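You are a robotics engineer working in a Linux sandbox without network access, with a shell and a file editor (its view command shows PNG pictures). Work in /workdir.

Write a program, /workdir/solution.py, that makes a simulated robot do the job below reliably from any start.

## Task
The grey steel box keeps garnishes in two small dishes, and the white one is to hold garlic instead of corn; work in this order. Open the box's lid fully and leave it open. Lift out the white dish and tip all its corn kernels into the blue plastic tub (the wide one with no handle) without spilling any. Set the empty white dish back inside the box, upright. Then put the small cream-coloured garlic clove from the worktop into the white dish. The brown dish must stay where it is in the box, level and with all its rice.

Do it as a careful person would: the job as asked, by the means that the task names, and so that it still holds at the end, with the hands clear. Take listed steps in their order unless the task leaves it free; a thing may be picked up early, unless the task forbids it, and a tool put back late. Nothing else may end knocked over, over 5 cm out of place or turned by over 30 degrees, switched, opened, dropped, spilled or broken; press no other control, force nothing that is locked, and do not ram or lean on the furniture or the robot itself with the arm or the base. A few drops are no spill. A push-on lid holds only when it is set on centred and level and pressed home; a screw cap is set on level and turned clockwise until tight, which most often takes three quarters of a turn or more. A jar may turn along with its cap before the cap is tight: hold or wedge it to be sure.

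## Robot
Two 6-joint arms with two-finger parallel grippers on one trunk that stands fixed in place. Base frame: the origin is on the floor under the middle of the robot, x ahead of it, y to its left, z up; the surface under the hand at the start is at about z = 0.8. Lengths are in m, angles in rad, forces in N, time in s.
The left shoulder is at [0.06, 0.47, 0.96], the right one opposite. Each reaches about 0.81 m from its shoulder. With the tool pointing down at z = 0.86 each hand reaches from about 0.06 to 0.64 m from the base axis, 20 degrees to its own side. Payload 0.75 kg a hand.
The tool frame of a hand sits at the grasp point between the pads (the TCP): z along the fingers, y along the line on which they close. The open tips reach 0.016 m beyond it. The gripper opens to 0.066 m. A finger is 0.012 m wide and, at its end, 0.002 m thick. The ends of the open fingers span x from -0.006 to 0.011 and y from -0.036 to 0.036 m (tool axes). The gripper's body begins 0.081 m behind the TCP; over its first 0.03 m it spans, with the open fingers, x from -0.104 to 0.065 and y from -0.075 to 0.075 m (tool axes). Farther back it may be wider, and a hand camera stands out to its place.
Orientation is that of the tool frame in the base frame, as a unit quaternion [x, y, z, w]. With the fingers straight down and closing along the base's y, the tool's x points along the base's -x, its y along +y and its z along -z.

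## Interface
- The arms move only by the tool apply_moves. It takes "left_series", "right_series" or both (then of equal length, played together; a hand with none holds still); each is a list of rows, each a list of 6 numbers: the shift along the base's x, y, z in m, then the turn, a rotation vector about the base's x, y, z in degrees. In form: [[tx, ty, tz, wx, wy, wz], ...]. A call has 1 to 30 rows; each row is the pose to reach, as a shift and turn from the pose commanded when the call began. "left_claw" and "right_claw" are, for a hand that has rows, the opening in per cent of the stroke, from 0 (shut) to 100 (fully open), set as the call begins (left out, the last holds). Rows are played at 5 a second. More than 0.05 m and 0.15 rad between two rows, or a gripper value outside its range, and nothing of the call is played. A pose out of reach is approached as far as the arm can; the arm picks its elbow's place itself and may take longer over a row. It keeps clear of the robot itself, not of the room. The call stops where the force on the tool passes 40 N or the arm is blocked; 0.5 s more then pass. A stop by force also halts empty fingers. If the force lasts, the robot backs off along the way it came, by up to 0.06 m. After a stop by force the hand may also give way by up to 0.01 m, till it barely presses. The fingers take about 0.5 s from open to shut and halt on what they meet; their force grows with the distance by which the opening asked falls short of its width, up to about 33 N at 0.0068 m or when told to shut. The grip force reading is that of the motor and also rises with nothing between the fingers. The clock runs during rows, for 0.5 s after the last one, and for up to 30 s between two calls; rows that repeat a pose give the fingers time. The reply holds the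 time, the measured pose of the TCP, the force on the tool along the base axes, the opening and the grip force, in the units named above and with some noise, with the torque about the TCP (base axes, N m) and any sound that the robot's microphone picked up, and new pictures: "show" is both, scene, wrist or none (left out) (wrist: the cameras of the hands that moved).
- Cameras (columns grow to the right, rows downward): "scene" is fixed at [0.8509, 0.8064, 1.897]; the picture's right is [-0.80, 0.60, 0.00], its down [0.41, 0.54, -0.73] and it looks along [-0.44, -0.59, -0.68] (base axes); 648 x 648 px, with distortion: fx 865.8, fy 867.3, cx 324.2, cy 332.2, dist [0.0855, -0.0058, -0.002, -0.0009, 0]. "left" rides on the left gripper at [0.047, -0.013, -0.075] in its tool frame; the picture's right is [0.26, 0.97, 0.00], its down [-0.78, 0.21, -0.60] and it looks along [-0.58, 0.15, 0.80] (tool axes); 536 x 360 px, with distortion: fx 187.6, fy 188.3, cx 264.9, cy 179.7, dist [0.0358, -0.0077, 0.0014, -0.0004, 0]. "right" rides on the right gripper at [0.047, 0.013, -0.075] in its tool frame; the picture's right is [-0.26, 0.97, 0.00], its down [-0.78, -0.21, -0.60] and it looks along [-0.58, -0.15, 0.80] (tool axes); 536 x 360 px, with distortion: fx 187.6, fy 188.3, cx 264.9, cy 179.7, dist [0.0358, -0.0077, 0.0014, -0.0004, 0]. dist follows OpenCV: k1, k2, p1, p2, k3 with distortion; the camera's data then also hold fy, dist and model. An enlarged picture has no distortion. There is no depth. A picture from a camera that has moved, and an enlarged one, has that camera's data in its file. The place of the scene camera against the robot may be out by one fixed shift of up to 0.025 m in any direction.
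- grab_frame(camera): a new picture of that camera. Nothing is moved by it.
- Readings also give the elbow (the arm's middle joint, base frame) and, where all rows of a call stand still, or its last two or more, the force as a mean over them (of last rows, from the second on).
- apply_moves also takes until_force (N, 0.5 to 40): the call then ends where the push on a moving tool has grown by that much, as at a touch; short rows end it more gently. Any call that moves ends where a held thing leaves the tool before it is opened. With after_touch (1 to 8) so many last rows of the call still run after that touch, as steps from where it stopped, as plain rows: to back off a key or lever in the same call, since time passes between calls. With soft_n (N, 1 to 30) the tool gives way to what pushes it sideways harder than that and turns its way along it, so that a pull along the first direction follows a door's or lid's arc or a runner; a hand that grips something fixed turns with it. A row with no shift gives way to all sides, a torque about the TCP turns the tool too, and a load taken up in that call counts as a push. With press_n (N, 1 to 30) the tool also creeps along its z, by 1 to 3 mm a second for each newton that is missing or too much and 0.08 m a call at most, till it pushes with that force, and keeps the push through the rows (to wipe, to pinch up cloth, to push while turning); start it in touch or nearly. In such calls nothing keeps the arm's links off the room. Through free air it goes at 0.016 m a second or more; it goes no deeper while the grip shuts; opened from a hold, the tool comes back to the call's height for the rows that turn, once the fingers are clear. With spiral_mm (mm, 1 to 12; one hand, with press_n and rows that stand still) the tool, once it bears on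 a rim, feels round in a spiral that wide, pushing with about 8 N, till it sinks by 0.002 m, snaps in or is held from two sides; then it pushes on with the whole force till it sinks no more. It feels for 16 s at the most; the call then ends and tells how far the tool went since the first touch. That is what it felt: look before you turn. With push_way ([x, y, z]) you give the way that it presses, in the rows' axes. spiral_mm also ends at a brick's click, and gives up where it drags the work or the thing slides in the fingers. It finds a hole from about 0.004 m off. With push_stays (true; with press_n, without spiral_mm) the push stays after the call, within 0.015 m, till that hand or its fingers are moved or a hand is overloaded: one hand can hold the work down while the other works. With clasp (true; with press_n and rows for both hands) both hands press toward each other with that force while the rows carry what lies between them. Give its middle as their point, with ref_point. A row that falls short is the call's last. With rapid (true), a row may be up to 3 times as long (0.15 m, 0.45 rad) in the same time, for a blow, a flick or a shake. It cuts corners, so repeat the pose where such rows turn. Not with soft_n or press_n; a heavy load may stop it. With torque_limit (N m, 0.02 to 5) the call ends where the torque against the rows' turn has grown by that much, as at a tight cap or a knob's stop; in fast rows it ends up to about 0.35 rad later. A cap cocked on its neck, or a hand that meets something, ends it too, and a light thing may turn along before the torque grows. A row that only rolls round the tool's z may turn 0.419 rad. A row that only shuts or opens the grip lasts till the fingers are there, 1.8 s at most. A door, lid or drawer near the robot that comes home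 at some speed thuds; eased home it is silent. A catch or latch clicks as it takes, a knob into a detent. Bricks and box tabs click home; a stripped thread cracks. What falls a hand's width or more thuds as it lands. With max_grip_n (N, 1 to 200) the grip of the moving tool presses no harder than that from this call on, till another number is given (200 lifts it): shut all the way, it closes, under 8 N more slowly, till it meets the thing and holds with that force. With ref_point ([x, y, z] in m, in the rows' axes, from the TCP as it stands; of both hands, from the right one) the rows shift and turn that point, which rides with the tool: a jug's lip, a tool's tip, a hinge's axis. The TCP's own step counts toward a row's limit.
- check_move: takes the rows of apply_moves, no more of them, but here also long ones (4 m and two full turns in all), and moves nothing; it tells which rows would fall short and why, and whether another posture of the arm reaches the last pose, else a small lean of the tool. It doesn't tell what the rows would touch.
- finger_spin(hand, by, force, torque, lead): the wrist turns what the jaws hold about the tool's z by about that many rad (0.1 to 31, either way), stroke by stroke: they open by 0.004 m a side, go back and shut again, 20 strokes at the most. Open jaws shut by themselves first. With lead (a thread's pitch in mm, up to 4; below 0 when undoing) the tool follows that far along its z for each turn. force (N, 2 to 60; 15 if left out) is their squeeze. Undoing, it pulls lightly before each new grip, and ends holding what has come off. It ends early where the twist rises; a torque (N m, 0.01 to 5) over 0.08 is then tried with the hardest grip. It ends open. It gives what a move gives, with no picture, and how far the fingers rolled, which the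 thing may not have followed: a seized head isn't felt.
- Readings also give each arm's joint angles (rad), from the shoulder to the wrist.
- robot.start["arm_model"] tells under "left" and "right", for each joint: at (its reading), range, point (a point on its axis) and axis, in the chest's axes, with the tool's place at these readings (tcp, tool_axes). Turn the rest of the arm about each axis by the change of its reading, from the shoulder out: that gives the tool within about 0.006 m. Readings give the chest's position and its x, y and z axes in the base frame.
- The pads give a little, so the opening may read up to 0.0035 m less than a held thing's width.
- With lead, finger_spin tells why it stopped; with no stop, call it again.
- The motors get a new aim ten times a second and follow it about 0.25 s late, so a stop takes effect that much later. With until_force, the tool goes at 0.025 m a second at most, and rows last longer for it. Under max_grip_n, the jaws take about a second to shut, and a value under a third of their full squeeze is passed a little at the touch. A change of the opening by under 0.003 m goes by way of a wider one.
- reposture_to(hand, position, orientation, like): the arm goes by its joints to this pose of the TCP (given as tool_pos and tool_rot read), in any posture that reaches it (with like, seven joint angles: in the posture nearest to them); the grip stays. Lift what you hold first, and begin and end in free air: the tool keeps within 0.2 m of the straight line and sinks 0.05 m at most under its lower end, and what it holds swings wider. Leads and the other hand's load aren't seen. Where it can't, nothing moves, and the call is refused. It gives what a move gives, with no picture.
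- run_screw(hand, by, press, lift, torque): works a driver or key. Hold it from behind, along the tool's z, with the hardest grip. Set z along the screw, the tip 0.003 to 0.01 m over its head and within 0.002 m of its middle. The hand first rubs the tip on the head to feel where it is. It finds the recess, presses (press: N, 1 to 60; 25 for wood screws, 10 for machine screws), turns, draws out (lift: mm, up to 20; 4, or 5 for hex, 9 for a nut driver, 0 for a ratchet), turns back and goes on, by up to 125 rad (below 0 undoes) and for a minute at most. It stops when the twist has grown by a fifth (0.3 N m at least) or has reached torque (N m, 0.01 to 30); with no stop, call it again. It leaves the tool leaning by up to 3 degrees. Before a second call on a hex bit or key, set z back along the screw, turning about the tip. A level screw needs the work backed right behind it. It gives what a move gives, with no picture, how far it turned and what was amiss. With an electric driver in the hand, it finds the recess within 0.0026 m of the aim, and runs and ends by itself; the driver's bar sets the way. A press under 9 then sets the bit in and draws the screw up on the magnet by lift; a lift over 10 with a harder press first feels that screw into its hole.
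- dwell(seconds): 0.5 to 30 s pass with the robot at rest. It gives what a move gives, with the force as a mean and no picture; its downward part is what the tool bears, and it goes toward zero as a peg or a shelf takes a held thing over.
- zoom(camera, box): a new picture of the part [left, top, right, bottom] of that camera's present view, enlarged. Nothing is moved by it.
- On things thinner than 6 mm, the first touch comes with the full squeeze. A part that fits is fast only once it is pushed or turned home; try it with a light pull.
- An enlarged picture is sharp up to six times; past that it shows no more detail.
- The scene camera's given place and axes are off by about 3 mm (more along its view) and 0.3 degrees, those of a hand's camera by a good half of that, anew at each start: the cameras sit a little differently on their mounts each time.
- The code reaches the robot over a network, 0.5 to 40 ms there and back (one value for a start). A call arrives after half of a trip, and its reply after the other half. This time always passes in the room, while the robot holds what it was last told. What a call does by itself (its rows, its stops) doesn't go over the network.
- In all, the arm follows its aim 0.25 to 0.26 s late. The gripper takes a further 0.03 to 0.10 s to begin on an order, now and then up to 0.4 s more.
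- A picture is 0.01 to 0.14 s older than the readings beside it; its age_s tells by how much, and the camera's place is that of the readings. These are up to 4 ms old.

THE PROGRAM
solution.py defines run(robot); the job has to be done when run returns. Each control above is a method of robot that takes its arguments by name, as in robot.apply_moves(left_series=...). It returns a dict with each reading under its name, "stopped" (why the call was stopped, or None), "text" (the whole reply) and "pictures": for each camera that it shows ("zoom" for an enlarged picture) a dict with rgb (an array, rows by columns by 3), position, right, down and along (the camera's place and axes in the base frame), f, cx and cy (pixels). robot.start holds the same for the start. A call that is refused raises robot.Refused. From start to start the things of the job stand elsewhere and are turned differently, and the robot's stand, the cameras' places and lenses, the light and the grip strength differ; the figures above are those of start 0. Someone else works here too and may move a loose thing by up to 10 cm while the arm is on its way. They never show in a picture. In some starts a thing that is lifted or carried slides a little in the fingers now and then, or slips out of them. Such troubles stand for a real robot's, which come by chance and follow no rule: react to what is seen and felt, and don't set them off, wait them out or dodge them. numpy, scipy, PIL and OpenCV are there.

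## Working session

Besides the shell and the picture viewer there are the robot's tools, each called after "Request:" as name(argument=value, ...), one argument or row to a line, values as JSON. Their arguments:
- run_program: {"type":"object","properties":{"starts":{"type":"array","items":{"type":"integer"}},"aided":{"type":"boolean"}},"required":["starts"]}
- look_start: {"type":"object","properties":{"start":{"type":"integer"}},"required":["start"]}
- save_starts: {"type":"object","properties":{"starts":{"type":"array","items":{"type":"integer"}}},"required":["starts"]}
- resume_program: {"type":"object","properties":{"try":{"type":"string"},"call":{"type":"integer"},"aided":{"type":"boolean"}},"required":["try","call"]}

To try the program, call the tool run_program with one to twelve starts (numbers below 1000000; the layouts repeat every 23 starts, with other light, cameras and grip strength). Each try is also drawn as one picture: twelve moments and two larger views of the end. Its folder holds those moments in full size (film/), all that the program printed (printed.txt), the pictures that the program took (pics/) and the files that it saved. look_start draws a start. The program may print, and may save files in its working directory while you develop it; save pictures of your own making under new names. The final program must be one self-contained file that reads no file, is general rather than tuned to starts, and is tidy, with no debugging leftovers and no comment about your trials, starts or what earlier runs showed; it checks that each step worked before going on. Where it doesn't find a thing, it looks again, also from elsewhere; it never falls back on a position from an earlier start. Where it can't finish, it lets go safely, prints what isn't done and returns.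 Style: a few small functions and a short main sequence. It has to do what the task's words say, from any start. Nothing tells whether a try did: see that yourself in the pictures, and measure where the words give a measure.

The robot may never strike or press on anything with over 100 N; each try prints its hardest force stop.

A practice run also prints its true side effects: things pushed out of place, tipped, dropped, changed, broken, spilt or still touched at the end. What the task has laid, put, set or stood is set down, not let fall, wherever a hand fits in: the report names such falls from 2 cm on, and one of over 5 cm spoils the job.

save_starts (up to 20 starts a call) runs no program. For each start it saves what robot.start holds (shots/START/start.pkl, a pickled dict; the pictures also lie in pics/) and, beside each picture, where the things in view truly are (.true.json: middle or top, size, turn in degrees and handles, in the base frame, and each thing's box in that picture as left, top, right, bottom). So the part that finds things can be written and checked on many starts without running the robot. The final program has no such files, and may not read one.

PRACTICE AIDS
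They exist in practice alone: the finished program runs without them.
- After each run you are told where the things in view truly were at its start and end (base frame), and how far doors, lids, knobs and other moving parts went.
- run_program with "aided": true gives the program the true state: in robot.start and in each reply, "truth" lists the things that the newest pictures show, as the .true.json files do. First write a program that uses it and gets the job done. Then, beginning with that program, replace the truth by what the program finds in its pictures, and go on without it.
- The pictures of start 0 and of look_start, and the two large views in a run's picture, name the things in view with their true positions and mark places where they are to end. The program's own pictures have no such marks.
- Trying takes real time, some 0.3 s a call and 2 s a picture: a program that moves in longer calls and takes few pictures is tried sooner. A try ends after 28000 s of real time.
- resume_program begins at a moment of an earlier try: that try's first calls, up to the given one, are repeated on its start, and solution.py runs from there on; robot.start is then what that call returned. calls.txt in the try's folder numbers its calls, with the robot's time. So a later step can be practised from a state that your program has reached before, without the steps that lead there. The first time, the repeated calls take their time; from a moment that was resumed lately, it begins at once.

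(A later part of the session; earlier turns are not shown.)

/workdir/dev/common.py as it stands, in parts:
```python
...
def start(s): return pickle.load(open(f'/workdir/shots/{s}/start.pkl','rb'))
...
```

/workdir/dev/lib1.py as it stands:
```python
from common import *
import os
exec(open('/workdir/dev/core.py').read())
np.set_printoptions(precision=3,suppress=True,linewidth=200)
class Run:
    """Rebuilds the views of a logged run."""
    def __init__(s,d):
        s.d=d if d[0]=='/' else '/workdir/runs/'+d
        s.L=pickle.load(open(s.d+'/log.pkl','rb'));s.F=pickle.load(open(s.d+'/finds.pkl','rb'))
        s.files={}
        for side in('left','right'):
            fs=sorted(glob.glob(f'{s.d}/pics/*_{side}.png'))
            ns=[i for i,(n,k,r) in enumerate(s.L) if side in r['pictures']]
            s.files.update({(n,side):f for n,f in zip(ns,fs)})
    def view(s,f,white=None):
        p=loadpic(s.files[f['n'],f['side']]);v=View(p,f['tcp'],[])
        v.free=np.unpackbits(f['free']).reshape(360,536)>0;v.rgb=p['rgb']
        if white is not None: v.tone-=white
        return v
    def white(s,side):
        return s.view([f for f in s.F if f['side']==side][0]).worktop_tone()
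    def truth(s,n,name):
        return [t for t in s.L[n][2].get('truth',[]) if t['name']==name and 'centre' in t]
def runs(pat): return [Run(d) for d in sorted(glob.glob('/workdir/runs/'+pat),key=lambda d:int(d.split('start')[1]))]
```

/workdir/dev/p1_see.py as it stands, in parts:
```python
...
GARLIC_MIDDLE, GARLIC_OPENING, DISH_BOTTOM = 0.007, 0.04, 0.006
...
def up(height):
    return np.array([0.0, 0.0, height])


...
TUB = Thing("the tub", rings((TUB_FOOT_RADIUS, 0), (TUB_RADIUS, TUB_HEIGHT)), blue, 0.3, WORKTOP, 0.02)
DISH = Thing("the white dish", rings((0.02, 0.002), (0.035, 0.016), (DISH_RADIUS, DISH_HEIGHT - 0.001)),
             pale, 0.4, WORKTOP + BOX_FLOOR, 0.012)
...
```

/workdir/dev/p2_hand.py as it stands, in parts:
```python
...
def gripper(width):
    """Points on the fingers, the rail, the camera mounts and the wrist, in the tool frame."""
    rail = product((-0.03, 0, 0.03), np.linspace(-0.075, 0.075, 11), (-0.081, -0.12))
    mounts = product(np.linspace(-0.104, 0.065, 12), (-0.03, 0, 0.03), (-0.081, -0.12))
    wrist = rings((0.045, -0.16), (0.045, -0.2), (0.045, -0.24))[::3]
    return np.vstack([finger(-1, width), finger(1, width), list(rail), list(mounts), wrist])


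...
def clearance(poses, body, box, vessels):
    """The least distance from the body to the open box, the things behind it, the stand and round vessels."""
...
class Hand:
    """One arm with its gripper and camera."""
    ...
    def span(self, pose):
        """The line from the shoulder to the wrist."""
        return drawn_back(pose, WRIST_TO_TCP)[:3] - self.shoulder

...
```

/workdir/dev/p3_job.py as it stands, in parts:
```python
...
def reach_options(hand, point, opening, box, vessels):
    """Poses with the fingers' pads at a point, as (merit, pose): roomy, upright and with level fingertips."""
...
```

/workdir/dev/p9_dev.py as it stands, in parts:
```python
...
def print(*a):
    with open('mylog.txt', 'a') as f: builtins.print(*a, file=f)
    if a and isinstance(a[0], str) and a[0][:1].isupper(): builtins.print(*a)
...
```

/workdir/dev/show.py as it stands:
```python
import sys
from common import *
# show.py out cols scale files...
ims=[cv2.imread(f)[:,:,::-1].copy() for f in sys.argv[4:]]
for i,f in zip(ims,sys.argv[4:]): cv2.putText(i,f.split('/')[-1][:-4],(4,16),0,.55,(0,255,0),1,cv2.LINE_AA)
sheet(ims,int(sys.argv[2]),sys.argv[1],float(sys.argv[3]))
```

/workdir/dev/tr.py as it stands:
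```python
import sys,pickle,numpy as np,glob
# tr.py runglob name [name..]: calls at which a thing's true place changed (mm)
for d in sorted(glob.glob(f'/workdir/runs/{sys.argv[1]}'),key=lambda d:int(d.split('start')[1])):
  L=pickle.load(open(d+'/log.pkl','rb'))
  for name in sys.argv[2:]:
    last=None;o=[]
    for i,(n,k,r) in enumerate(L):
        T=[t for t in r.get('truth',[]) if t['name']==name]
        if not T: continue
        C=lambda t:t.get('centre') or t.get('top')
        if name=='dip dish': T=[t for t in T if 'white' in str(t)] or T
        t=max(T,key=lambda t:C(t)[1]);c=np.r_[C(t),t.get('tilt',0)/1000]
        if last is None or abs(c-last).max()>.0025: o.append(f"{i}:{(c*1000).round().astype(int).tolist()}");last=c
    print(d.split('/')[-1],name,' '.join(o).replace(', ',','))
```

Request:
run_program(
  starts=[124,125,127,145,133,134,135,138,139,140,141,142],
  aided=true,
)

```text
start 124: the program ran to its end; ended at 293 s after 211 calls; force stops 0; side effects: none; picture: runs/036_start124/film.png
truly, at the start (base frame, m): cash box lid middle [0.429, -0.07, 0.873], turned to -0.0 degrees (shut 0.0, open 100.0); plastic tub middle [0.367, 0.228, 0.845], turned 58.0 degrees; garlic clove middle [0.283, 0.078, 0.807], turned 143.0 degrees; cash box hook middle [0.331, -0.081, 0.834], turned to 80.0 degrees (shut 0.0, open 80.0); cash box middle [0.43, -0.07, 0.832], turned -90.0 degrees; press lever middle [0.65, -0.05, 0.997], turned to 115.0 degrees (shut -14.0, open 115.0)
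truly, at the end (base frame, m): cash box lid middle [0.541, -0.075, 0.953], turned to 100.0 degrees (shut 0.0, open 100.0); dip dish middle [0.424, -0.022, 0.819], turned -80.0 degrees; plastic tub middle [0.367, 0.228, 0.845], turned 58.0 degrees; cash box top [0.428, -0.076, 0.804], turned -89.0 degrees; garlic clove middle [0.423, -0.023, 0.818], turned -134.0 degrees; dip dish middle [0.429, -0.136, 0.819], turned -90.0 degrees; plastic cup middle [0.57, -0.4, 0.854], turned -90.0 degrees; kitchen scale tare button middle [0.544, 0.415, 0.819], slid to -0.0 (shut 0.0, open 0.002); cash box hook middle [0.329, -0.088, 0.834], turned to 80.0 degrees (shut 0.0, open 80.0); enamel mug middle [0.57, -0.54, 0.84], turned -70.0 degrees; press plate middle [0.647, 0.265, 0.933], turned to 105.0 degrees (shut 0.0, open 105.0); cash box middle [0.428, -0.076, 0.832], turned -89.0 degrees
truly, parts that move: cash box lid turns from 0 (shut) to 100 (open) degrees: -0 at the start, -0 to 100 on the way, 100 at the end; cash box hook turns from 0 (shut) to 80 (open) degrees: 80 at the start, 80 to 80 on the way, 80 at the end; press lever turns from -14 (shut) to 115 (open) degrees: 115 at the start, 115 to 115 on the way, 115 at the end; kitchen scale tare button slides from 0 (shut) to 2 (open) mm: -0 at the start, -0 to -0 on the way, -0 at the end; press plate turns from 0 (shut) to 105 (open) degrees: 105 at the start, 105 to 105 on the way, 105 at the end
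Trouble: what the left hand held slipped out
Trouble: the garlic is no longer where it was

start 125: the program ran to its end; ended at 244 s after 176 calls; force stops 0; side effects: none; picture: runs/036_start125/film.png
truly, at the start (base frame, m): cash box lid middle [0.429, -0.17, 0.873], turned to -0.0 degrees (shut 0.0, open 100.0); plastic tub middle [0.451, 0.193, 0.845], turned -93.0 degrees; garlic clove middle [0.253, 0.08, 0.807], turned -1.0 degrees; cash box hook middle [0.331, -0.181, 0.834], turned to 80.0 degrees (shut 0.0, open 80.0); cash box middle [0.43, -0.17, 0.832], turned -90.0 degrees; press lever middle [0.65, -0.15, 0.997], turned to 115.0 degrees (shut -14.0, open 115.0); press plate middle [0.647, 0.165, 0.933], turned to 105.0 degrees (shut 0.0, open 105.0)
truly, at the end (base frame, m): cash box lid middle [0.543, -0.172, 0.953], turned to 100.0 degrees (shut 0.0, open 100.0); dip dish middle [0.432, -0.115, 0.819], turned -98.0 degrees; plastic tub middle [0.451, 0.193, 0.845], turned -93.0 degrees; garlic clove middle [0.435, -0.117, 0.819], turned 22.0 degrees; dip dish middle [0.43, -0.232, 0.819], turned -90.0 degrees; cash box hook middle [0.33, -0.183, 0.834], turned to 80.0 degrees (shut 0.0, open 80.0); cash box middle [0.429, -0.172, 0.832], turned -90.0 degrees; plastic cup middle [0.57, -0.5, 0.854], turned -90.0 degrees; press lever middle [0.65, -0.15, 0.997], turned to 115.0 degrees (shut -14.0, open 115.0); kitchen scale middle [0.63, 0.37, 0.809], turned -90.0 degrees; press plate middle [0.647, 0.165, 0.933], turned to 105.0 degrees (shut 0.0, open 105.0); enamel mug middle [0.57, -0.64, 0.84], turned -70.0 degrees
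truly, parts that move: cash box lid turns from 0 (shut) to 100 (open) degrees: -0 at the start, -0 to 100 on the way, 100 at the end; cash box hook turns from 0 (shut) to 80 (open) degrees: 80 at the start, 80 to 80 on the way, 80 at the end; press lever turns from -14 (shut) to 115 (open) degrees: 115 at the start, 115 to 115 on the way, 115 at the end; press plate turns from 0 (shut) to 105 (open) degrees: 105 at the start, 105 to 105 on the way, 105 at the end; kitchen scale tare button slides from 0 (shut) to 2 (open) mm: -0 at the start, -0 to -0 on the way, -0 at the end

start 127: the program ran to its end; ended at 214 s after 152 calls; force stops 1, the hardest at 40 N; side effects: none; picture: runs/036_start127/film.png
truly, at the start (base frame, m): cash box lid middle [0.429, -0.17, 0.873], turned to -0.0 degrees (shut 0.0, open 100.0); plastic tub middle [0.374, 0.176, 0.845], turned -26.0 degrees; garlic clove middle [0.32, 0.0, 0.807], turned 30.0 degrees; cash box hook middle [0.331, -0.181, 0.834], turned to 80.0 degrees (shut 0.0, open 80.0); cash box middle [0.43, -0.17, 0.832], turned -90.0 degrees; press lever middle [0.65, -0.15, 0.997], turned to 115.0 degrees (shut -14.0, open 115.0); press plate middle [0.647, 0.165, 0.933], turned to 105.0 degrees (shut 0.0, open 105.0)
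truly, at the end (base frame, m): cash box lid middle [0.549, -0.171, 0.953], turned to 100.0 degrees (shut 0.0, open 100.0); dip dish middle [0.439, -0.115, 0.819], turned -96.0 degrees; plastic tub middle [0.374, 0.176, 0.845], turned -26.0 degrees; cash box top [0.435, -0.17, 0.804], turned -91.0 degrees; garlic clove middle [0.45, -0.124, 0.818], turned -1.0 degrees; dip dish middle [0.435, -0.23, 0.819], turned -91.0 degrees; cash box hook middle [0.336, -0.179, 0.834], turned to 80.0 degrees (shut 0.0, open 80.0); kitchen scale tare button middle [0.544, 0.315, 0.819], slid to -0.0 (shut 0.0, open 0.002); cash box middle [0.435, -0.17, 0.832], turned -91.0 degrees; plastic cup middle [0.57, -0.5, 0.854], turned -90.0 degrees; press lever middle [0.65, -0.15, 0.997], turned to 115.0 degrees (shut -14.0, open 115.0); press plate middle [0.647, 0.165, 0.933], turned to 105.0 degrees (shut 0.0, open 105.0); kitchen scale middle [0.63, 0.37, 0.809], turned -90.0 degrees
truly, parts that move: cash box lid turns from 0 (shut) to 100 (open) degrees: -0 at the start, -0 to 100 on the way, 100 at the end; cash box hook turns from 0 (shut) to 80 (open) degrees: 80 at the start, 80 to 80 on the way, 80 at the end; press lever turns from -14 (shut) to 115 (open) degrees: 115 at the start, 115 to 115 on the way, 115 at the end; press plate turns from 0 (shut) to 105 (open) degrees: 105 at the start, 105 to 105 on the way, 105 at the end; kitchen scale tare button slides from 0 (shut) to 2 (open) mm: -0 at the start, -0 to -0 on the way, -0 at the end
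Trouble: what the right hand held slipped out

start 145: the program ran to its end; ended at 335 s after 256 calls; force stops 0; side effects: none; picture: runs/036_start145/film.png
truly, at the start (base frame, m): cash box lid middle [0.429, -0.07, 0.873], turned to -0.0 degrees (shut 0.0, open 100.0); plastic tub middle [0.308, 0.249, 0.845], turned -85.0 degrees; garlic clove middle [0.278, 0.128, 0.807], turned -91.0 degrees; cash box hook middle [0.331, -0.081, 0.834], turned to 80.0 degrees (shut 0.0, open 80.0); cash box middle [0.43, -0.07, 0.832], turned -90.0 degrees; press lever middle [0.65, -0.05, 0.997], turned to 115.0 degrees (shut -14.0, open 115.0)
truly, at the end (base frame, m): cash box lid middle [0.55, -0.069, 0.953], turned to 100.0 degrees (shut 0.0, open 100.0); dip dish middle [0.427, -0.01, 0.819], turned -83.0 degrees; plastic tub middle [0.308, 0.249, 0.845], turned -85.0 degrees; cash box top [0.437, -0.07, 0.804], turned -89.0 degrees; garlic clove middle [0.426, -0.007, 0.818], turned -144.0 degrees; dip dish middle [0.437, -0.131, 0.819], turned -89.0 degrees; plastic cup middle [0.57, -0.4, 0.854], turned -90.0 degrees; press plate middle [0.647, 0.265, 0.933], turned to 105.0 degrees (shut 0.0, open 105.0); cash box hook middle [0.338, -0.083, 0.834], turned to 80.0 degrees (shut 0.0, open 80.0); enamel mug middle [0.57, -0.54, 0.84], turned -70.0 degrees; cash box middle [0.437, -0.07, 0.832], turned -89.0 degrees; kitchen scale middle [0.63, 0.47, 0.809], turned -90.0 degrees
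truly, parts that move: cash box lid turns from 0 (shut) to 100 (open) degrees: -0 at the start, -0 to 100 on the way, 100 at the end; cash box hook turns from 0 (shut) to 80 (open) degrees: 80 at the start, 80 to 80 on the way, 80 at the end; press lever turns from -14 (shut) to 115 (open) degrees: 115 at the start, 115 to 115 on the way, 115 at the end; press plate turns from 0 (shut) to 105 (open) degrees: 105 at the start, 105 to 105 on the way, 105 at the end; kitchen scale tare button slides from 0 (shut) to 2 (open) mm: -0 at the start, -0 to -0 on the way, -0 at the end
Trouble: what the right hand held slipped out
Trouble: the garlic is no longer where it was

start 133: the program ran to its end; ended at 209 s after 151 calls; force stops 0; side effects: none; picture: runs/036_start133/film.png
truly, at the start (base frame, m): cash box lid middle [0.429, -0.07, 0.873], turned to -0.0 degrees (shut 0.0, open 100.0); plastic tub middle [0.339, 0.264, 0.845], turned 45.0 degrees; garlic clove middle [0.275, 0.055, 0.807], turned -106.0 degrees; cash box hook middle [0.331, -0.081, 0.834], turned to 80.0 degrees (shut 0.0, open 80.0); cash box middle [0.43, -0.07, 0.832], turned -90.0 degrees; press lever middle [0.65, -0.05, 0.997], turned to 115.0 degrees (shut -14.0, open 115.0)
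truly, at the end (base frame, m): cash box lid middle [0.545, -0.071, 0.953], turned to 100.0 degrees (shut 0.0, open 100.0); dip dish middle [0.428, -0.009, 0.819], turned -85.0 degrees; plastic tub middle [0.339, 0.264, 0.845], turned 45.0 degrees; cash box top [0.431, -0.071, 0.804], turned -90.0 degrees; garlic clove middle [0.429, -0.004, 0.818], turned -92.0 degrees; dip dish middle [0.432, -0.131, 0.819], turned -90.0 degrees; plastic cup middle [0.57, -0.4, 0.854], turned -90.0 degrees; kitchen scale tare button middle [0.544, 0.415, 0.819], slid to -0.0 (shut 0.0, open 0.002); cash box hook middle [0.332, -0.082, 0.834], turned to 80.0 degrees (shut 0.0, open 80.0); enamel mug middle [0.57, -0.54, 0.84], turned -70.0 degrees; press plate middle [0.647, 0.265, 0.933], turned to 105.0 degrees (shut 0.0, open 105.0); cash box middle [0.431, -0.071, 0.832], turned -90.0 degrees; kitchen scale middle [0.63, 0.47, 0.809], turned -90.0 degrees
truly, parts that move: cash box lid turns from 0 (shut) to 100 (open) degrees: -0 at the start, -0 to 100 on the way, 100 at the end; cash box hook turns from 0 (shut) to 80 (open) degrees: 80 at the start, 80 to 80 on the way, 80 at the end; press lever turns from -14 (shut) to 115 (open) degrees: 115 at the start, 115 to 115 on the way, 115 at the end; kitchen scale tare button slides from 0 (shut) to 2 (open) mm: -0 at the start, -0 to -0 on the way, -0 at the end; press plate turns from 0 (shut) to 105 (open) degrees: 105 at the start, 105 to 105 on the way, 105 at the end

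start 134: the program ran to its end; ended at 255 s after 178 calls; force stops 0; side effects: cash box hook was changed; picture: runs/036_start134/film.png
truly, at the start (base frame, m): cash box lid middle [0.429, -0.07, 0.873], turned to -0.0 degrees (shut 0.0, open 100.0); plastic tub middle [0.321, 0.278, 0.845], turned 100.0 degrees; garlic clove middle [0.267, 0.057, 0.807], turned -158.0 degrees; cash box hook middle [0.331, -0.081, 0.834], turned to 80.0 degrees (shut 0.0, open 80.0); cash box middle [0.43, -0.07, 0.832], turned -90.0 degrees; press lever middle [0.65, -0.05, 0.997], turned to 115.0 degrees (shut -14.0, open 115.0)
truly, at the end (base frame, m): cash box lid middle [0.546, -0.071, 0.953], turned to 100.0 degrees (shut 0.0, open 100.0); dip dish middle [0.432, -0.016, 0.819], turned -91.0 degrees; plastic tub middle [0.321, 0.278, 0.845], turned 100.0 degrees; cash box top [0.433, -0.071, 0.804], turned -90.0 degrees; garlic clove middle [0.441, -0.01, 0.818], turned -128.0 degrees; dip dish middle [0.433, -0.132, 0.819], turned -90.0 degrees; plastic cup middle [0.57, -0.4, 0.854], turned -90.0 degrees; kitchen scale tare button middle [0.544, 0.415, 0.819], slid to -0.0 (shut 0.0, open 0.002); cash box hook middle [0.334, -0.082, 0.836], turned to 70.1 degrees (shut 0.0, open 80.0); press plate middle [0.647, 0.265, 0.933], turned to 105.0 degrees (shut 0.0, open 105.0); enamel mug middle [0.57, -0.54, 0.84], turned -70.0 degrees; cash box middle [0.433, -0.071, 0.832], turned -90.0 degrees; kitchen scale middle [0.63, 0.47, 0.809], turned -90.0 degrees
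truly, parts that move: cash box lid turns from 0 (shut) to 100 (open) degrees: -0 at the start, -0 to 100 on the way, 100 at the end; cash box hook turns from 0 (shut) to 80 (open) degrees: 80 at the start, 69.5 to 80 on the way, 70.1 at the end; press lever turns from -14 (shut) to 115 (open) degrees: 115 at the start, 115 to 115 on the way, 115 at the end; kitchen scale tare button slides from 0 (shut) to 2 (open) mm: -0 at the start, -0 to -0 on the way, -0 at the end; press plate turns from 0 (shut) to 105 (open) degrees: 105 at the start, 105 to 105 on the way, 105 at the end
Trouble: the garlic is no longer where it was

start 135: the program ran to its end; ended at 201 s after 146 calls; force stops 0; side effects: none; picture: runs/036_start135/film.png
truly, at the start (base frame, m): cash box lid middle [0.429, -0.02, 0.873], turned to -0.0 degrees (shut 0.0, open 100.0); plastic tub middle [0.458, 0.303, 0.845], turned -170.0 degrees; garlic clove middle [0.271, 0.045, 0.807], turned 113.0 degrees; cash box hook middle [0.331, -0.031, 0.834], turned to 80.0 degrees (shut 0.0, open 80.0); cash box middle [0.43, -0.02, 0.832], turned -90.0 degrees; press lever middle [0.65, 0.0, 0.997], turned to 115.0 degrees (shut -14.0, open 115.0); press plate middle [0.647, 0.315, 0.933], turned to 105.0 degrees (shut 0.0, open 105.0)
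truly, at the end (base frame, m): cash box lid middle [0.55, -0.014, 0.953], turned to 100.0 degrees (shut 0.0, open 100.0); dip dish middle [0.436, 0.041, 0.819], turned -88.0 degrees; plastic tub middle [0.458, 0.303, 0.845], turned -170.0 degrees; cash box top [0.437, -0.015, 0.804], turned -89.0 degrees; garlic clove middle [0.432, 0.038, 0.819], turned 100.0 degrees; dip dish middle [0.437, -0.075, 0.819], turned -90.0 degrees; plastic cup middle [0.57, -0.35, 0.854], turned -90.0 degrees; press plate middle [0.647, 0.315, 0.933], turned to 105.0 degrees (shut 0.0, open 105.0); enamel mug middle [0.57, -0.49, 0.84], turned -70.0 degrees; cash box hook middle [0.337, -0.026, 0.834], turned to 80.0 degrees (shut 0.0, open 80.0)
truly, parts that move: cash box lid turns from 0 (shut) to 100 (open) degrees: -0 at the start, -0 to 100 on the way, 100 at the end; cash box hook turns from 0 (shut) to 80 (open) degrees: 80 at the start, 80 to 80 on the way, 80 at the end; press lever turns from -14 (shut) to 115 (open) degrees: 115 at the start, 115 to 115 on the way, 115 at the end; press plate turns from 0 (shut) to 105 (open) degrees: 105 at the start, 105 to 105 on the way, 105 at the end

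start 138: the program ran to its end; ended at 254 s after 177 calls; force stops 0; side effects: none; picture: runs/036_start138/film.png
truly, at the start (base frame, m): cash box lid middle [0.429, -0.12, 0.873], turned to -0.0 degrees (shut 0.0, open 100.0); plastic tub middle [0.366, 0.185, 0.845], turned -7.0 degrees; garlic clove middle [0.289, -0.1, 0.807], turned -147.0 degrees; cash box hook middle [0.331, -0.131, 0.834], turned to 80.0 degrees (shut 0.0, open 80.0); cash box middle [0.43, -0.12, 0.832], turned -90.0 degrees; press lever middle [0.65, -0.1, 0.997], turned to 115.0 degrees (shut -14.0, open 115.0); press plate middle [0.647, 0.215, 0.933], turned to 105.0 degrees (shut 0.0, open 105.0)
truly, at the end (base frame, m): cash box lid middle [0.547, -0.12, 0.953], turned to 100.0 degrees (shut 0.0, open 100.0); dip dish middle [0.43, -0.066, 0.819], turned -92.0 degrees; plastic tub middle [0.366, 0.185, 0.845], turned -7.0 degrees; cash box top [0.433, -0.12, 0.804], turned -90.0 degrees; garlic clove middle [0.432, -0.063, 0.819], turned -118.0 degrees; dip dish middle [0.433, -0.18, 0.819], turned -90.0 degrees; cash box hook middle [0.334, -0.131, 0.834], turned to 80.0 degrees (shut 0.0, open 80.0); plastic cup middle [0.57, -0.45, 0.854], turned -90.0 degrees; cash box middle [0.433, -0.12, 0.832], turned -90.0 degrees; press plate middle [0.647, 0.215, 0.933], turned to 105.0 degrees (shut 0.0, open 105.0); enamel mug middle [0.57, -0.59, 0.84], turned -70.0 degrees; kitchen scale middle [0.63, 0.42, 0.809], turned -90.0 degrees
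truly, parts that move: cash box lid turns from 0 (shut) to 100 (open) degrees: -0 at the start, -0 to 100 on the way, 100 at the end; cash box hook turns from 0 (shut) to 80 (open) degrees: 80 at the start, 80 to 80 on the way, 80 at the end; press lever turns from -14 (shut) to 115 (open) degrees: 115 at the start, 115 to 115 on the way, 115 at the end; press plate turns from 0 (shut) to 105 (open) degrees: 105 at the start, 105 to 105 on the way, 105 at the end; kitchen scale tare button slides from 0 (shut) to 2 (open) mm: -0 at the start, -0 to -0 on the way, -0 at the end
Trouble: the garlic is no longer where it was

start 139: the program ran to its end; ended at 216 s after 153 calls; force stops 0; side effects: none; picture: runs/036_start139/film.png
truly, at the start (base frame, m): cash box lid middle [0.429, -0.12, 0.873], turned to -0.0 degrees (shut 0.0, open 100.0); plastic tub middle [0.337, 0.235, 0.845], turned -77.0 degrees; garlic clove middle [0.278, -0.071, 0.807], turned 143.0 degrees; cash box hook middle [0.331, -0.131, 0.834], turned to 80.0 degrees (shut 0.0, open 80.0); cash box middle [0.43, -0.12, 0.832], turned -90.0 degrees; press lever middle [0.65, -0.1, 0.997], turned to 115.0 degrees (shut -14.0, open 115.0); press plate middle [0.647, 0.215, 0.933], turned to 105.0 degrees (shut 0.0, open 105.0)
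truly, at the end (base frame, m): cash box lid middle [0.545, -0.121, 0.953], turned to 100.0 degrees (shut 0.0, open 100.0); dip dish middle [0.43, -0.07, 0.819], turned -81.0 degrees; plastic tub middle [0.337, 0.235, 0.845], turned -77.0 degrees; cash box top [0.431, -0.122, 0.804], turned -90.0 degrees; garlic clove middle [0.423, -0.069, 0.819], turned 123.0 degrees; dip dish middle [0.431, -0.182, 0.819], turned -90.0 degrees; cash box hook middle [0.332, -0.132, 0.834], turned to 80.0 degrees (shut 0.0, open 80.0); plastic cup middle [0.57, -0.45, 0.854], turned -90.0 degrees; cash box middle [0.431, -0.122, 0.832], turned -90.0 degrees; press plate middle [0.647, 0.215, 0.933], turned to 105.0 degrees (shut 0.0, open 105.0); enamel mug middle [0.57, -0.59, 0.84], turned -70.0 degrees; kitchen scale middle [0.63, 0.42, 0.809], turned -90.0 degrees
truly, parts that move: cash box lid turns from 0 (shut) to 100 (open) degrees: -0 at the start, -0 to 100 on the way, 100 at the end; cash box hook turns from 0 (shut) to 80 (open) degrees: 80 at the start, 80 to 80 on the way, 80 at the end; press lever turns from -14 (shut) to 115 (open) degrees: 115 at the start, 115 to 115 on the way, 115 at the end; press plate turns from 0 (shut) to 105 (open) degrees: 105 at the start, 105 to 105 on the way, 105 at the end; kitchen scale tare button slides from 0 (shut) to 2 (open) mm: -0 at the start, -0 to -0 on the way, -0 at the end

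start 140: the program ran to its end; ended at 203 s after 148 calls; force stops 0; side effects: none; picture: runs/036_start140/film.png
truly, at the start (base frame, m): cash box lid middle [0.479, -0.12, 0.873], turned to -0.0 degrees (shut 0.0, open 100.0); plastic tub middle [0.47, 0.133, 0.845], turned 62.0 degrees; garlic clove middle [0.302, 0.097, 0.807], turned -144.0 degrees; cash box hook middle [0.381, -0.131, 0.834], turned to 80.0 degrees (shut 0.0, open 80.0); cash box middle [0.48, -0.12, 0.832], turned -90.0 degrees; press lever middle [0.7, -0.1, 0.997], turned to 115.0 degrees (shut -14.0, open 115.0)
truly, at the end (base frame, m): cash box lid middle [0.593, -0.124, 0.953], turned to 100.0 degrees (shut 0.0, open 100.0); dip dish middle [0.483, -0.07, 0.819], turned -88.0 degrees; plastic tub middle [0.47, 0.133, 0.845], turned 62.0 degrees; garlic clove middle [0.485, -0.071, 0.819], turned -131.0 degrees; dip dish middle [0.48, -0.183, 0.819], turned -91.0 degrees; cash box hook middle [0.381, -0.132, 0.834], turned to 80.0 degrees (shut 0.0, open 80.0); plastic cup middle [0.62, -0.45, 0.854], turned -90.0 degrees; cash box middle [0.48, -0.123, 0.832], turned -91.0 degrees
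truly, parts that move: cash box lid turns from 0 (shut) to 100 (open) degrees: -0 at the start, -0 to 100 on the way, 100 at the end; cash box hook turns from 0 (shut) to 80 (open) degrees: 80 at the start, 80 to 80 on the way, 80 at the end; press lever turns from -14 (shut) to 115 (open) degrees: 115 at the start, 115 to 115 on the way, 115 at the end; kitchen scale tare button slides from 0 (shut) to 2 (open) mm: -0 at the start, -0 to -0 on the way, -0 at the end; press plate turns from 0 (shut) to 105 (open) degrees: 105 at the start, 105 to 105 on the way, 105 at the end

start 141: the program ran to its end; ended at 207 s after 151 calls; force stops 0; side effects: none; picture: runs/036_start141/film.png
truly, at the start (base frame, m): cash box lid middle [0.429, -0.12, 0.873], turned to -0.0 degrees (shut 0.0, open 100.0); plastic tub middle [0.401, 0.122, 0.845], turned 169.0 degrees; garlic clove middle [0.301, -0.049, 0.807], turned 120.0 degrees; cash box hook middle [0.331, -0.131, 0.834], turned to 80.0 degrees (shut 0.0, open 80.0); cash box middle [0.43, -0.12, 0.832], turned -90.0 degrees; press lever middle [0.65, -0.1, 0.997], turned to 115.0 degrees (shut -14.0, open 115.0); press plate middle [0.647, 0.215, 0.933], turned to 105.0 degrees (shut 0.0, open 105.0)
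truly, at the end (base frame, m): cash box lid middle [0.543, -0.123, 0.953], turned to 100.0 degrees (shut 0.0, open 100.0); dip dish middle [0.423, -0.069, 0.819], turned -91.0 degrees; plastic tub middle [0.401, 0.122, 0.845], turned 169.0 degrees; cash box top [0.43, -0.123, 0.804], turned -90.0 degrees; garlic clove middle [0.424, -0.071, 0.818], turned -160.0 degrees; dip dish middle [0.43, -0.183, 0.819], turned -90.0 degrees; cash box hook middle [0.331, -0.134, 0.834], turned to 80.0 degrees (shut 0.0, open 80.0); plastic cup middle [0.57, -0.45, 0.854], turned -90.0 degrees; kitchen scale tare button middle [0.544, 0.365, 0.819], slid to -0.0 (shut 0.0, open 0.002); cash box middle [0.43, -0.123, 0.832], turned -90.0 degrees; press plate middle [0.647, 0.215, 0.933], turned to 105.0 degrees (shut 0.0, open 105.0); enamel mug middle [0.57, -0.59, 0.84], turned -70.0 degrees; kitchen scale middle [0.63, 0.42, 0.809], turned -90.0 degrees
truly, parts that move: cash box lid turns from 0 (shut) to 100 (open) degrees: -0 at the start, -0 to 100 on the way, 100 at the end; cash box hook turns from 0 (shut) to 80 (open) degrees: 80 at the start, 80 to 80 on the way, 80 at the end; press lever turns from -14 (shut) to 115 (open) degrees: 115 at the start, 115 to 115 on the way, 115 at the end; press plate turns from 0 (shut) to 105 (open) degrees: 105 at the start, 105 to 105 on the way, 105 at the end; kitchen scale tare button slides from 0 (shut) to 2 (open) mm: -0 at the start, -0 to -0 on the way, -0 at the end

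start 142: the program ran to its end; ended at 295 s after 207 calls; force stops 0; side effects: none; picture: runs/036_start142/film.png
truly, at the start (base frame, m): cash box lid middle [0.429, -0.07, 0.873], turned to -0.0 degrees (shut 0.0, open 100.0); plastic tub middle [0.394, 0.143, 0.845], turned 1.0 degrees; garlic clove middle [0.266, 0.031, 0.807], turned -11.0 degrees; cash box hook middle [0.331, -0.081, 0.834], turned to 80.0 degrees (shut 0.0, open 80.0); cash box middle [0.43, -0.07, 0.832], turned -90.0 degrees; press lever middle [0.65, -0.05, 0.997], turned to 115.0 degrees (shut -14.0, open 115.0)
truly, at the end (base frame, m): cash box lid middle [0.544, -0.07, 0.953], turned to 100.0 degrees (shut 0.0, open 100.0); dip dish middle [0.432, -0.013, 0.819], turned 178.0 degrees; plastic tub middle [0.394, 0.143, 0.845], turned 1.0 degrees; cash box top [0.431, -0.07, 0.804], turned -90.0 degrees; garlic clove middle [0.431, -0.013, 0.819], turned 23.0 degrees; dip dish middle [0.43, -0.13, 0.819], turned -90.0 degrees; plastic cup middle [0.57, -0.4, 0.854], turned -90.0 degrees; cash box hook middle [0.331, -0.08, 0.834], turned to 80.0 degrees (shut 0.0, open 80.0); press plate middle [0.647, 0.265, 0.933], turned to 105.0 degrees (shut 0.0, open 105.0); enamel mug middle [0.57, -0.54, 0.84], turned -70.0 degrees; cash box middle [0.431, -0.07, 0.832], turned -90.0 degrees
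truly, parts that move: cash box lid turns from 0 (shut) to 100 (open) degrees: -0 at the start, -0 to 100 on the way, 100 at the end; cash box hook turns from 0 (shut) to 80 (open) degrees: 80 at the start, 80 to 80 on the way, 80 at the end; press lever turns from -14 (shut) to 115 (open) degrees: 115 at the start, 115 to 115 on the way, 115 at the end; press plate turns from 0 (shut) to 105 (open) degrees: 105 at the start, 105 to 105 on the way, 105 at the end; kitchen scale tare button slides from 0 (shut) to 2 (open) mm: -0 at the start, -0 to -0 on the way, -0 at the end
Trouble: what the left hand held slipped out
Trouble: the garlic is no longer where it was
```

```bash
cd /workdir/dev; python - <<'E'
import pickle,numpy as np
L=pickle.load(open('/workdir/runs/036_start134/log.pkl','rb'))
last=None
for i,(n,k,r) in enumerate(L):
    T=[t for t in r.get('truth',[]) if t['name']=='cash box hook']
    if T and str(T[0].get('centre'))!=last:
        last=str(T[0].get('centre')); print(i,{a:b for a,b in T[0].items() if a not in('box','name','boxes')})
E
python tr.py '036_start134' 'garlic clove' 'cash box'; cut -c1-200 ../runs/036_start134/mylog.txt | sed -n '/best the garlic/,$p' | head -60
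```

```text
0 {'centre': [0.331, -0.081, 0.834], 'handles': [[0.32, -0.07, 0.835]], 'moves': 'turns', 'axis': [1.0, 0.0, 0.0], 'pivot': [0.334, -0.07, 0.835], 'now': 80.0, 'shut_open': [0.0, 80.0]}
20 {'centre': [0.334, -0.079, 0.834], 'handles': [[0.323, -0.069, 0.835]], 'moves': 'turns', 'axis': [1.0, -0.01, 0.0], 'pivot': [0.337, -0.069, 0.835], 'now': 80.0, 'shut_open': [0.0, 80.0]}
21 {'centre': [0.332, -0.082, 0.834], 'handles': [[0.321, -0.072, 0.835]], 'moves': 'turns', 'axis': [1.0, 0.01, 0.0], 'pivot': [0.335, -0.072, 0.835], 'now': 80.0, 'shut_open': [0.0, 80.0]}
28 {'centre': [0.333, -0.081, 0.834], 'handles': [[0.322, -0.071, 0.835]], 'moves': 'turns', 'axis': [1.0, 0.0, 0.0], 'pivot': [0.336, -0.071, 0.835], 'now': 80.0, 'shut_open': [0.0, 80.0]}
145 {'centre': [0.333, -0.081, 0.836], 'handles': [[0.322, -0.071, 0.835]], 'moves': 'turns', 'axis': [1.0, 0.0, 0.0], 'pivot': [0.336, -0.071, 0.835], 'now': 71.1, 'shut_open': [0.0, 80.0]}
148 {'centre': [0.333, -0.082, 0.836], 'handles': [[0.322, -0.072, 0.835]], 'moves': 'turns', 'axis': [1.0, 0.0, 0.0], 'pivot': [0.336, -0.071, 0.835], 'now': 69.7, 'shut_open': [0.0, 80.0]}
150 {'centre': [0.334, -0.082, 0.836], 'handles': [[0.323, -0.072, 0.835]], 'moves': 'turns', 'axis': [1.0, 0.0, 0.0], 'pivot': [0.337, -0.072, 0.835], 'now': 70.1, 'shut_open': [0.0, 80.0]}
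036_start134 garlic clove 0:[267,57,807,0] 105:[268,55,807,23] 106:[269,52,806,23] 107:[315,-21,807,20] 150:[315,-24,807,17] 151:[315,-29,863,16] 152:[407,-40,904,38] 154:[411,-39,891,37] 155:[416,-32,881,37] 156:[418,-30,874,37] 157:[420,-28,868,37] 158:[421,-27,865,37] 159:[421,-26,861,37] 160:[421,-25,858,37] 163:[424,-22,845,37] 164:[427,-18,836,37] 165:[429,-17,829,37] 166:[432,-16,825,37] 168:[433,-15,822,37] 170:[435,-12,826,38] 171:[441,-10,818,23]
036_start134 cash box 0:[430,-70,832,0] 20:[433,-69,832,0] 30:[432,-71,804,0] 47:[432,-71,832,0] 86:[432,-71,804,0]
best the garlic 34.6 ['right', array([-0.   , -0.001,  0.016, 68.686, 20.   ,  0.   ]), array([-0.001, -0.001,  0.022, 50.968, 20.   ,  0.   ])]
93 l t149 to [0.3  0.38 1.1 ] [-20.   0.   0.] err [ 6.8  0.  -1. ] F [12. -6.  6.] w 0.0661  
94 r t153 to [0.2599 0.0425 0.9612] [69. 10. 69.] err [-3.3 -8.  -0.1] F [ -8. -21.  -6.] w 0.0252  
95 r grip 0.066 w 0.0655 moved [-0.2  0.9  0.3]
  see 96 r the garlic [ 0.2706  0.0549  0.7999 -1.4525] vs truth [ 3.6 -2.1 -0.1] [0.0, 0.35, 0.04]
97 r t159 to [0.2596 0.0267 0.8959] [69. 20.  0.] err [-1.6 -1.7  7. ] F [1. 4. 7.] w 0.0395  
  see 98 r the garlic [0.2673 0.0587 0.7999 1.6321] vs truth [ 0.3  1.7 -0.1] [0.0, 0.33, 0.03]
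105 r glide [0.2607 0.0417 0.863 ] err [ 0.4 -0.2 -1. ] w 0.0395 [[0,-5,-5 -1,0,-1 -2,0,1 -1,0,1 0,-1,-2 0,-1,-1 0,0,-1]]
  see 106 r the garlic [0.2671 0.0579 0.7998 1.9798] vs truth [-1.9  5.9  2.8] [0.0, 0.35, 0.03]
112 r glide [0.2632 0.0479 0.8422] err [-1.  -1.9 -2.5] w 0.0395 [[1,0,1 1,1,3 2,2,2 0,1,0 0,0,0 -1,-2,-3]]
  see 113 r the garlic None vs truth None None
Trouble: the garlic is no longer where it was
114 l t172 to [0.3  0.38 1.1 ] [-20.   0.   0.] err [ 4.2  1.2 -0.9] F [ 5. -2.  1.] w 0.0661  
115 r t177 to [ 0.3  -0.38  1.1 ] [20.  0.  0.] err [-3.6  0.8 -1. ] F [ 2.  2. -8.] w 0.0395  
116 l t180 to [0.3978 0.026  0.974 ] [-53.  20. -53.] err [-1.5  3.7 -1.6] F [-13.  16.  -4.] w 0.0661  
  see 117 l the white dish [ 0.4285 -0.0149  0.8057  0.2391] vs truth [-1.5  1.1  1.7] [0.0, -0.05, -0.92]
  see 118 l the garlic None vs truth None None
119 l t183 to [0.3159 0.0861 1.0597] [-56.  10. -56.] err [ -0.   -2.2 -12.6] F [  8. -10.  -1.] w 0.0661  
  see 120 l the garlic [ 0.3183 -0.0133  0.8    -0.0487] vs truth [3.3 7.7 3. ] [0.0, 0.34, 0.04]
best the garlic 6.9 ['right', array([ 0.002,  0.   ,  0.016, 60.497,  0.   , 60.   ]), array([-0.001, -0.001,  0.022, 50.995, 20.   ,  0.   ])]
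121 l t191 to [0.3  0.38 1.1 ] [-20.   0.   0.] err [3.3 1.4 2.2] F [12. -6.  6.] w 0.0661  
122 r t195 to [ 0.3119 -0.0247  0.9629] [60.  5. 60.] err [-2.  -6.4  2.1] F [-10. -20.  -6.] w 0.0395  
123 r grip 0.066 w 0.0655 moved [-0.1  0.6 -0.3]
  see 124 r the garlic [ 0.3203 -0.0224  0.7999 -0.9939] vs truth [ 5.3 -1.4  2.9] [0.0, 0.35, 0.05]
125 r t199 to [ 0.3223 -0.0224  0.9009] [60.  0. 60.] err [-0.2 -2.8  8.1] F [3. 4. 6.] w 0.0397  
  see 126 r the garlic [ 0.3176 -0.0222  0.8    -3.0039] vs truth [ 2.6 -1.2  3. ] [0.0, 0.35, 0.04]
133 r glide [ 0.3196 -0.0221  0.866 ] err [-0.7 -0.3  0.2] w 0.0397 [[2,-2,0 -1,0,-1 -1,0,0 -1,1,0 -1,1,1 0,1,-1 -1,0,0]]
  see 134 r the garlic [ 0.3157 -0.021   0.7999 -1.379 ] vs truth [ 0.7 -0.   2.9] [0.0, 0.37, 0.04]
139 r glide [ 0.3177 -0.021   0.8439] err [ 0.1  0.3 -0.2] w 0.0397 [[2,-1,0 1,0,-1 0,1,0 0,0,0 0,0,0]]
  see 140 r the garlic [ 0.3155 -0.0205  0.7998  0.3828] vs truth [0.5 0.5 2.8] [0.0, 0.36, 0.04]
148 r glide [ 0.3175 -0.0205  0.8058] err [-2.7  0.7  9.1] w 0.0389 [[0,0,1 0,0,0 -1,2,2 -2,2,1 -2,2,1 -2,2,3 -2,2,4 6,-7,-9]]
  see 149 r the garlic [ 0.315  -0.0199  0.798   1.1229] vs truth [0.  1.1 1. ] [0.0, 0.36, 0.04]
150 r grip 0 w 0.0159 moved [-0.1 -3.9 -0.8]
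151 r t223 to [ 0.3204 -0.0191  0.8914] [60.  0. 60.] err [ -5.7  -8.3 -21. ] F [-2. -2. -9.] w 0.0159  
152 r t227 to [ 0.4094 -0.0384  0.9078] [51. 20.  0.] err [-4.8 -3.3  3.4] F [4. 6. 7.] w 0.0159  
  see 153 r the white dish [ 0.4292 -0.0135  0.8018  0.2975] vs truth [-1.8  3.5 -2.2] [0.0, -0.19, -1.12]
161 r glide [ 0.4194 -0.0256  0.8634] err [-0.2  0.1  0.4] w 0.0159 [[-3,-4,-3 0,-1,0 1,-1,1 1,0,0 1,0,0 0,0,0 0,0,0 0,0,0]]
  see 162 r the white dish [ 0.4308 -0.0139  0.8012  1.5654] vs truth [-0.2  3.1 -2.8] [0.0, -0.22, -1.1]
170 r glide [ 0.43   -0.0149  0.8234] err [2.9 1.8 9.5] w 0.0159 [[-2,0,0 -1,1,0 -1,0,-1 1,0,-1 1,0,1 1,0,3 2,1,4 -3,2,-6]]
171 r grip 0.026 w 0.0257 moved [0.3 0.1 0.2]
172 r t244 to [ 0.4377 -0.0069  0.9175] [51. 20.  0.] err [ -5.7  -6.8 -27.7] F [-2. -2. -9.] w 0.0257  
173 r t247 to [ 0.4063 -0.0441  0.9779] [51. 15. 51.] err [  0.   -2.1 -15.2] F [17. 19.  1.] w 0.0257  
174 r grip 0.066 w 0.0655 moved [-0.3 -0.2  0.1]
  see 175 r the white dish [ 0.4294 -0.0149  0.8031  2.7734] vs truth [-2.6  1.1 -0.9] [0.0, -0.31, -1.13]
  see 176 r the garlic [ 0.4492 -0.0057  0.809   6.0902] vs truth [ 8.2  4.3 -0. ] [0.0, 0.32, 0.02]
177 l t252 to [0.3  0.38 1.1 ] [-20.   0.   0.] err [-0.2  3.2  3.6] F [ 3. -1.  0.] w 0.0661  
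178 r t255 to [ 0.3  -0.38  1.1 ] [20.  0.  0.] err [ 3.  -0.4  2.4] F [10.  5.  2.] w 0.0655  
```

```bash
cd /workdir/dev; python g3.py 036; python k9.py 036 | cut -c1-150
```

```text
036_124  r rel  148 lean  20 up  1.9-> 1.6 g   6   0  11 w 15.8->15.8 d  -1   2  1 t 23->17 
036_125  r rel   43 lean  30 up  1.5-> 1.9 g   6   4  10 w 15.7->15.7 d   2  -5  0 t 0->19 
036_127  r rel  179 lean   2 up  0.0->-0.7 g   3  -5   9 w 18.2->18.1 d  -1   5  0 t 0->19 
036_133  r rel   85 lean  10 up  0.0->-0.2 g   2  -4  11 w 14.9->14.8 d  -0   2  0 t 0->24 
036_134  r rel   83 lean   1 up  0.3->-0.5 g  -0   4   9 w 15.9->15.9 d   0  -3  0 t 20->17 
036_135  l rel   94 lean   1 up  0.1->-0.7 g   2  -0   9 w 13.6->13.6 d   2  -1  0 t 0->31 
036_138  r rel  102 lean   1 up  0.3-> 0.0 g   2  -1   9 w 15.4->15.4 d   0   0  0 t 20->16 
036_139  r rel   40 lean   1 up  0.3->-0.1 g   1   1   9 w 16.0->16.0 d   0   0  0 t 0->1 
036_140  r rel  120 lean  30 up  2.5-> 3.6 g   7  -1  11 w 15.6->15.2 d  -0   1  0 t 0->11 
036_141  r rel  151 lean   1 up  0.0->-0.5 g   2   3   9 w 17.0->17.0 d  -1  -1  0 t 0->10 
036_142  r rel  138 lean  29 up  1.0-> 0.7 g   5  -1  10 w 17.0->15.2 d  -1   1  1 t 23->23 
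036_145  r rel   72 lean  30 up  0.1->-0.7 g   3   4  10 w 12.1-> 0.0 d  -6  -5  0 t 0->21 LOST
036_145  l rel  154 lean   1 up  1.0-> 2.2 g   5  -0  12 w 17.3->17.3 d  -1  -0  0 t 20->21 
036_start124 lift z933 low910 | pose0 z947 low913 tcp-dish 35 tub moved 0
036_start125 lift z923 low902 | pose0 z939 low907 tcp-dish 36 tub moved 0
036_start127 lift z923 low905 | pose0 z956 low932 tcp-dish 25 tub moved 0
036_start133 lift z925 low899 | pose0 z950 low920 tcp-dish 30 tub moved 0
036_start134 lift z923 low899 | pose0 z954 low919 tcp-dish 31 tub moved 0
036_start135 lift z923 low898 | pose0 z947 low914 tcp-dish 30 tub moved 0
036_start138 lift z917 low893 | pose0 z945 low914 tcp-dish 28 tub moved 0
036_start139 lift z922 low898 | pose0 z951 low918 tcp-dish 31 tub moved 0
036_start140 lift z924 low903 | pose0 z939 low911 tcp-dish 26 tub moved 0
036_start141 lift z924 low899 | pose0 z938 low902 tcp-dish 29 tub moved 0
036_start142 lift z819 low804 | pose0 z819 low804 tcp-dish 130 tub moved 0 ;; lift z933 low901 | pose0 z954 low924 tcp-dish 27 tub moved 0
036_start145 lift z926 low902 | pose0 z955 low924 tcp-dish 31 tub moved 0
```

```bash
cd /workdir/dev; ls ../runs/036_start134/pics | head -40 | tr '\n' ' '; python show.py /tmp/a.png 2 1.4 ../runs/036_start134/v126.jpg ../runs/036_start134/v134.jpg ../runs/036_start134/v140.jpg ../runs/036_start134/v149.jpg; cat > t11.py <<'E'
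from lib1 import *
import sys,builtins
class Fake:
    def __init__(s,st): s.start=st
L=Hand(Fake(start(19)),'left');R=Hand(Fake(start(19)),'right')
job=SimpleNamespace(box=np.array([.4285,-.072,.8,0]),tub=np.array([.321,.278,.8,0]));job.home=job.dish=job.box+[0,.057,.005,0];job.brown_dish=job.box+[0,-.057,.004,0]
G=np.array([.3183,-.0133,.8,0])
vessels = [(TUB, job.tub), (DISH, job.brown_dish), (DISH, job.dish)]
for h in (L,R):
  for op in (.04,.032):
    o=sorted(reach_options(h,G[:3]+up(GARLIC_MIDDLE),op,job.box,vessels),key=lambda o:-o[0])
    builtins.print(h.side,op,len(o))
    for m,p in o[:5]: builtins.print('  %.1f'%(m*1e3),p[3:].round(),'room %.1f span %.3f'%(clearance([p],gripper(op),job.box,vessels)*1e3,norm(h.span(p))))
    for m,p in sorted(o,key=lambda o:-clearance([o[1]],gripper(op),job.box,vessels))[:3]: builtins.print('  roomy %.1f'%(m*1e3),p[3:].round(),'room %.1f span %.3f'%(clearance([p],gripper(op),job.box,vessels)*1e3,norm(h.span(p))))
E
python t11.py
```

```text
000_left.json 000_left.png 000_right.json 000_right.png 000_scene.json 000_scene.png 005_left.json 005_left.png 008_left.json 008_left.png 012_right.json 012_right.png 014_right.json 014_right.png 039_left.json 039_left.png 042_left.json 042_left.png 044_left.json 044_left.png 047_left.json 047_left.png 048_left.json 048_left.png 051_left.json 051_left.png 060_left.json 060_left.png 067_left.json 067_left.png 079_left.json 079_left.png 106_left.json 106_left.png 107_left.json 107_left.png 110_left.json 110_left.png 111_left.json 111_left.png left 0.04 178
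  0.6 [-32.  20. -30.] room 10.4 span 0.490
  0.2 [-2. 20.  0.] room 4.8 span 0.518
  0.0 [-32.  20. 150.] room 10.4 span 0.488
  -0.4 [ -2.  20. 180.] room 4.8 span 0.517
  -1.0 [-32.  10. -30.] room 4.2 span 0.520
  roomy 0.6 [-32.  20. -30.] room 10.4 span 0.490
  roomy 0.0 [-32.  20. 150.] room 10.4 span 0.488
  roomy -4.3 [-32.  30. -30.] room 9.8 span 0.462
left 0.032 178
  4.0 [-2. 20.  0.] room 8.6 span 0.518
  3.4 [ -2.  20. 180.] room 8.6 span 0.517
  2.3 [-2. 30.  0.] room 8.9 span 0.505
  0.9 [-32.  20. -30.] room 10.6 span 0.490
  0.6 [-2. 10.  0.] room 6.0 span 0.534
  roomy 0.9 [-32.  20. -30.] room 10.6 span 0.490
  roomy 0.3 [-32.  20. 150.] room 10.6 span 0.488
  roomy -4.0 [-32.  30. -30.] room 10.1 span 0.462
right 0.04 176
  2.1 [ 1. 10.  0.] room 4.7 span 0.511
  1.5 [   1.   10. -180.] room 4.7 span 0.510
  0.4 [ 1. 20.  0.] room 5.0 span 0.496
  -0.2 [   1.   20. -180.] room 5.0 span 0.494
  -1.6 [ 1. 30.  0.] room 5.0 span 0.483
  roomy -1.6 [ 1. 30.  0.] room 5.0 span 0.483
  roomy 0.4 [ 1. 20.  0.] room 5.0 span 0.496
  roomy -0.2 [   1.   20. -180.] room 5.0 span 0.494
right 0.032 176
  4.3 [ 1. 10.  0.] room 6.9 span 0.511
  4.2 [ 1. 20.  0.] room 8.8 span 0.496
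  3.7 [   1.   10. -180.] room 6.9 span 0.510
  3.6 [   1.   20. -180.] room 8.8 span 0.494
  2.2 [ 1. 30.  0.] room 8.8 span 0.483
  roomy 4.2 [ 1. 20.  0.] room 8.8 span 0.496
  roomy 3.6 [   1.   20. -180.] room 8.8 span 0.494
  roomy 2.2 [ 1. 30.  0.] room 8.8 span 0.483
```

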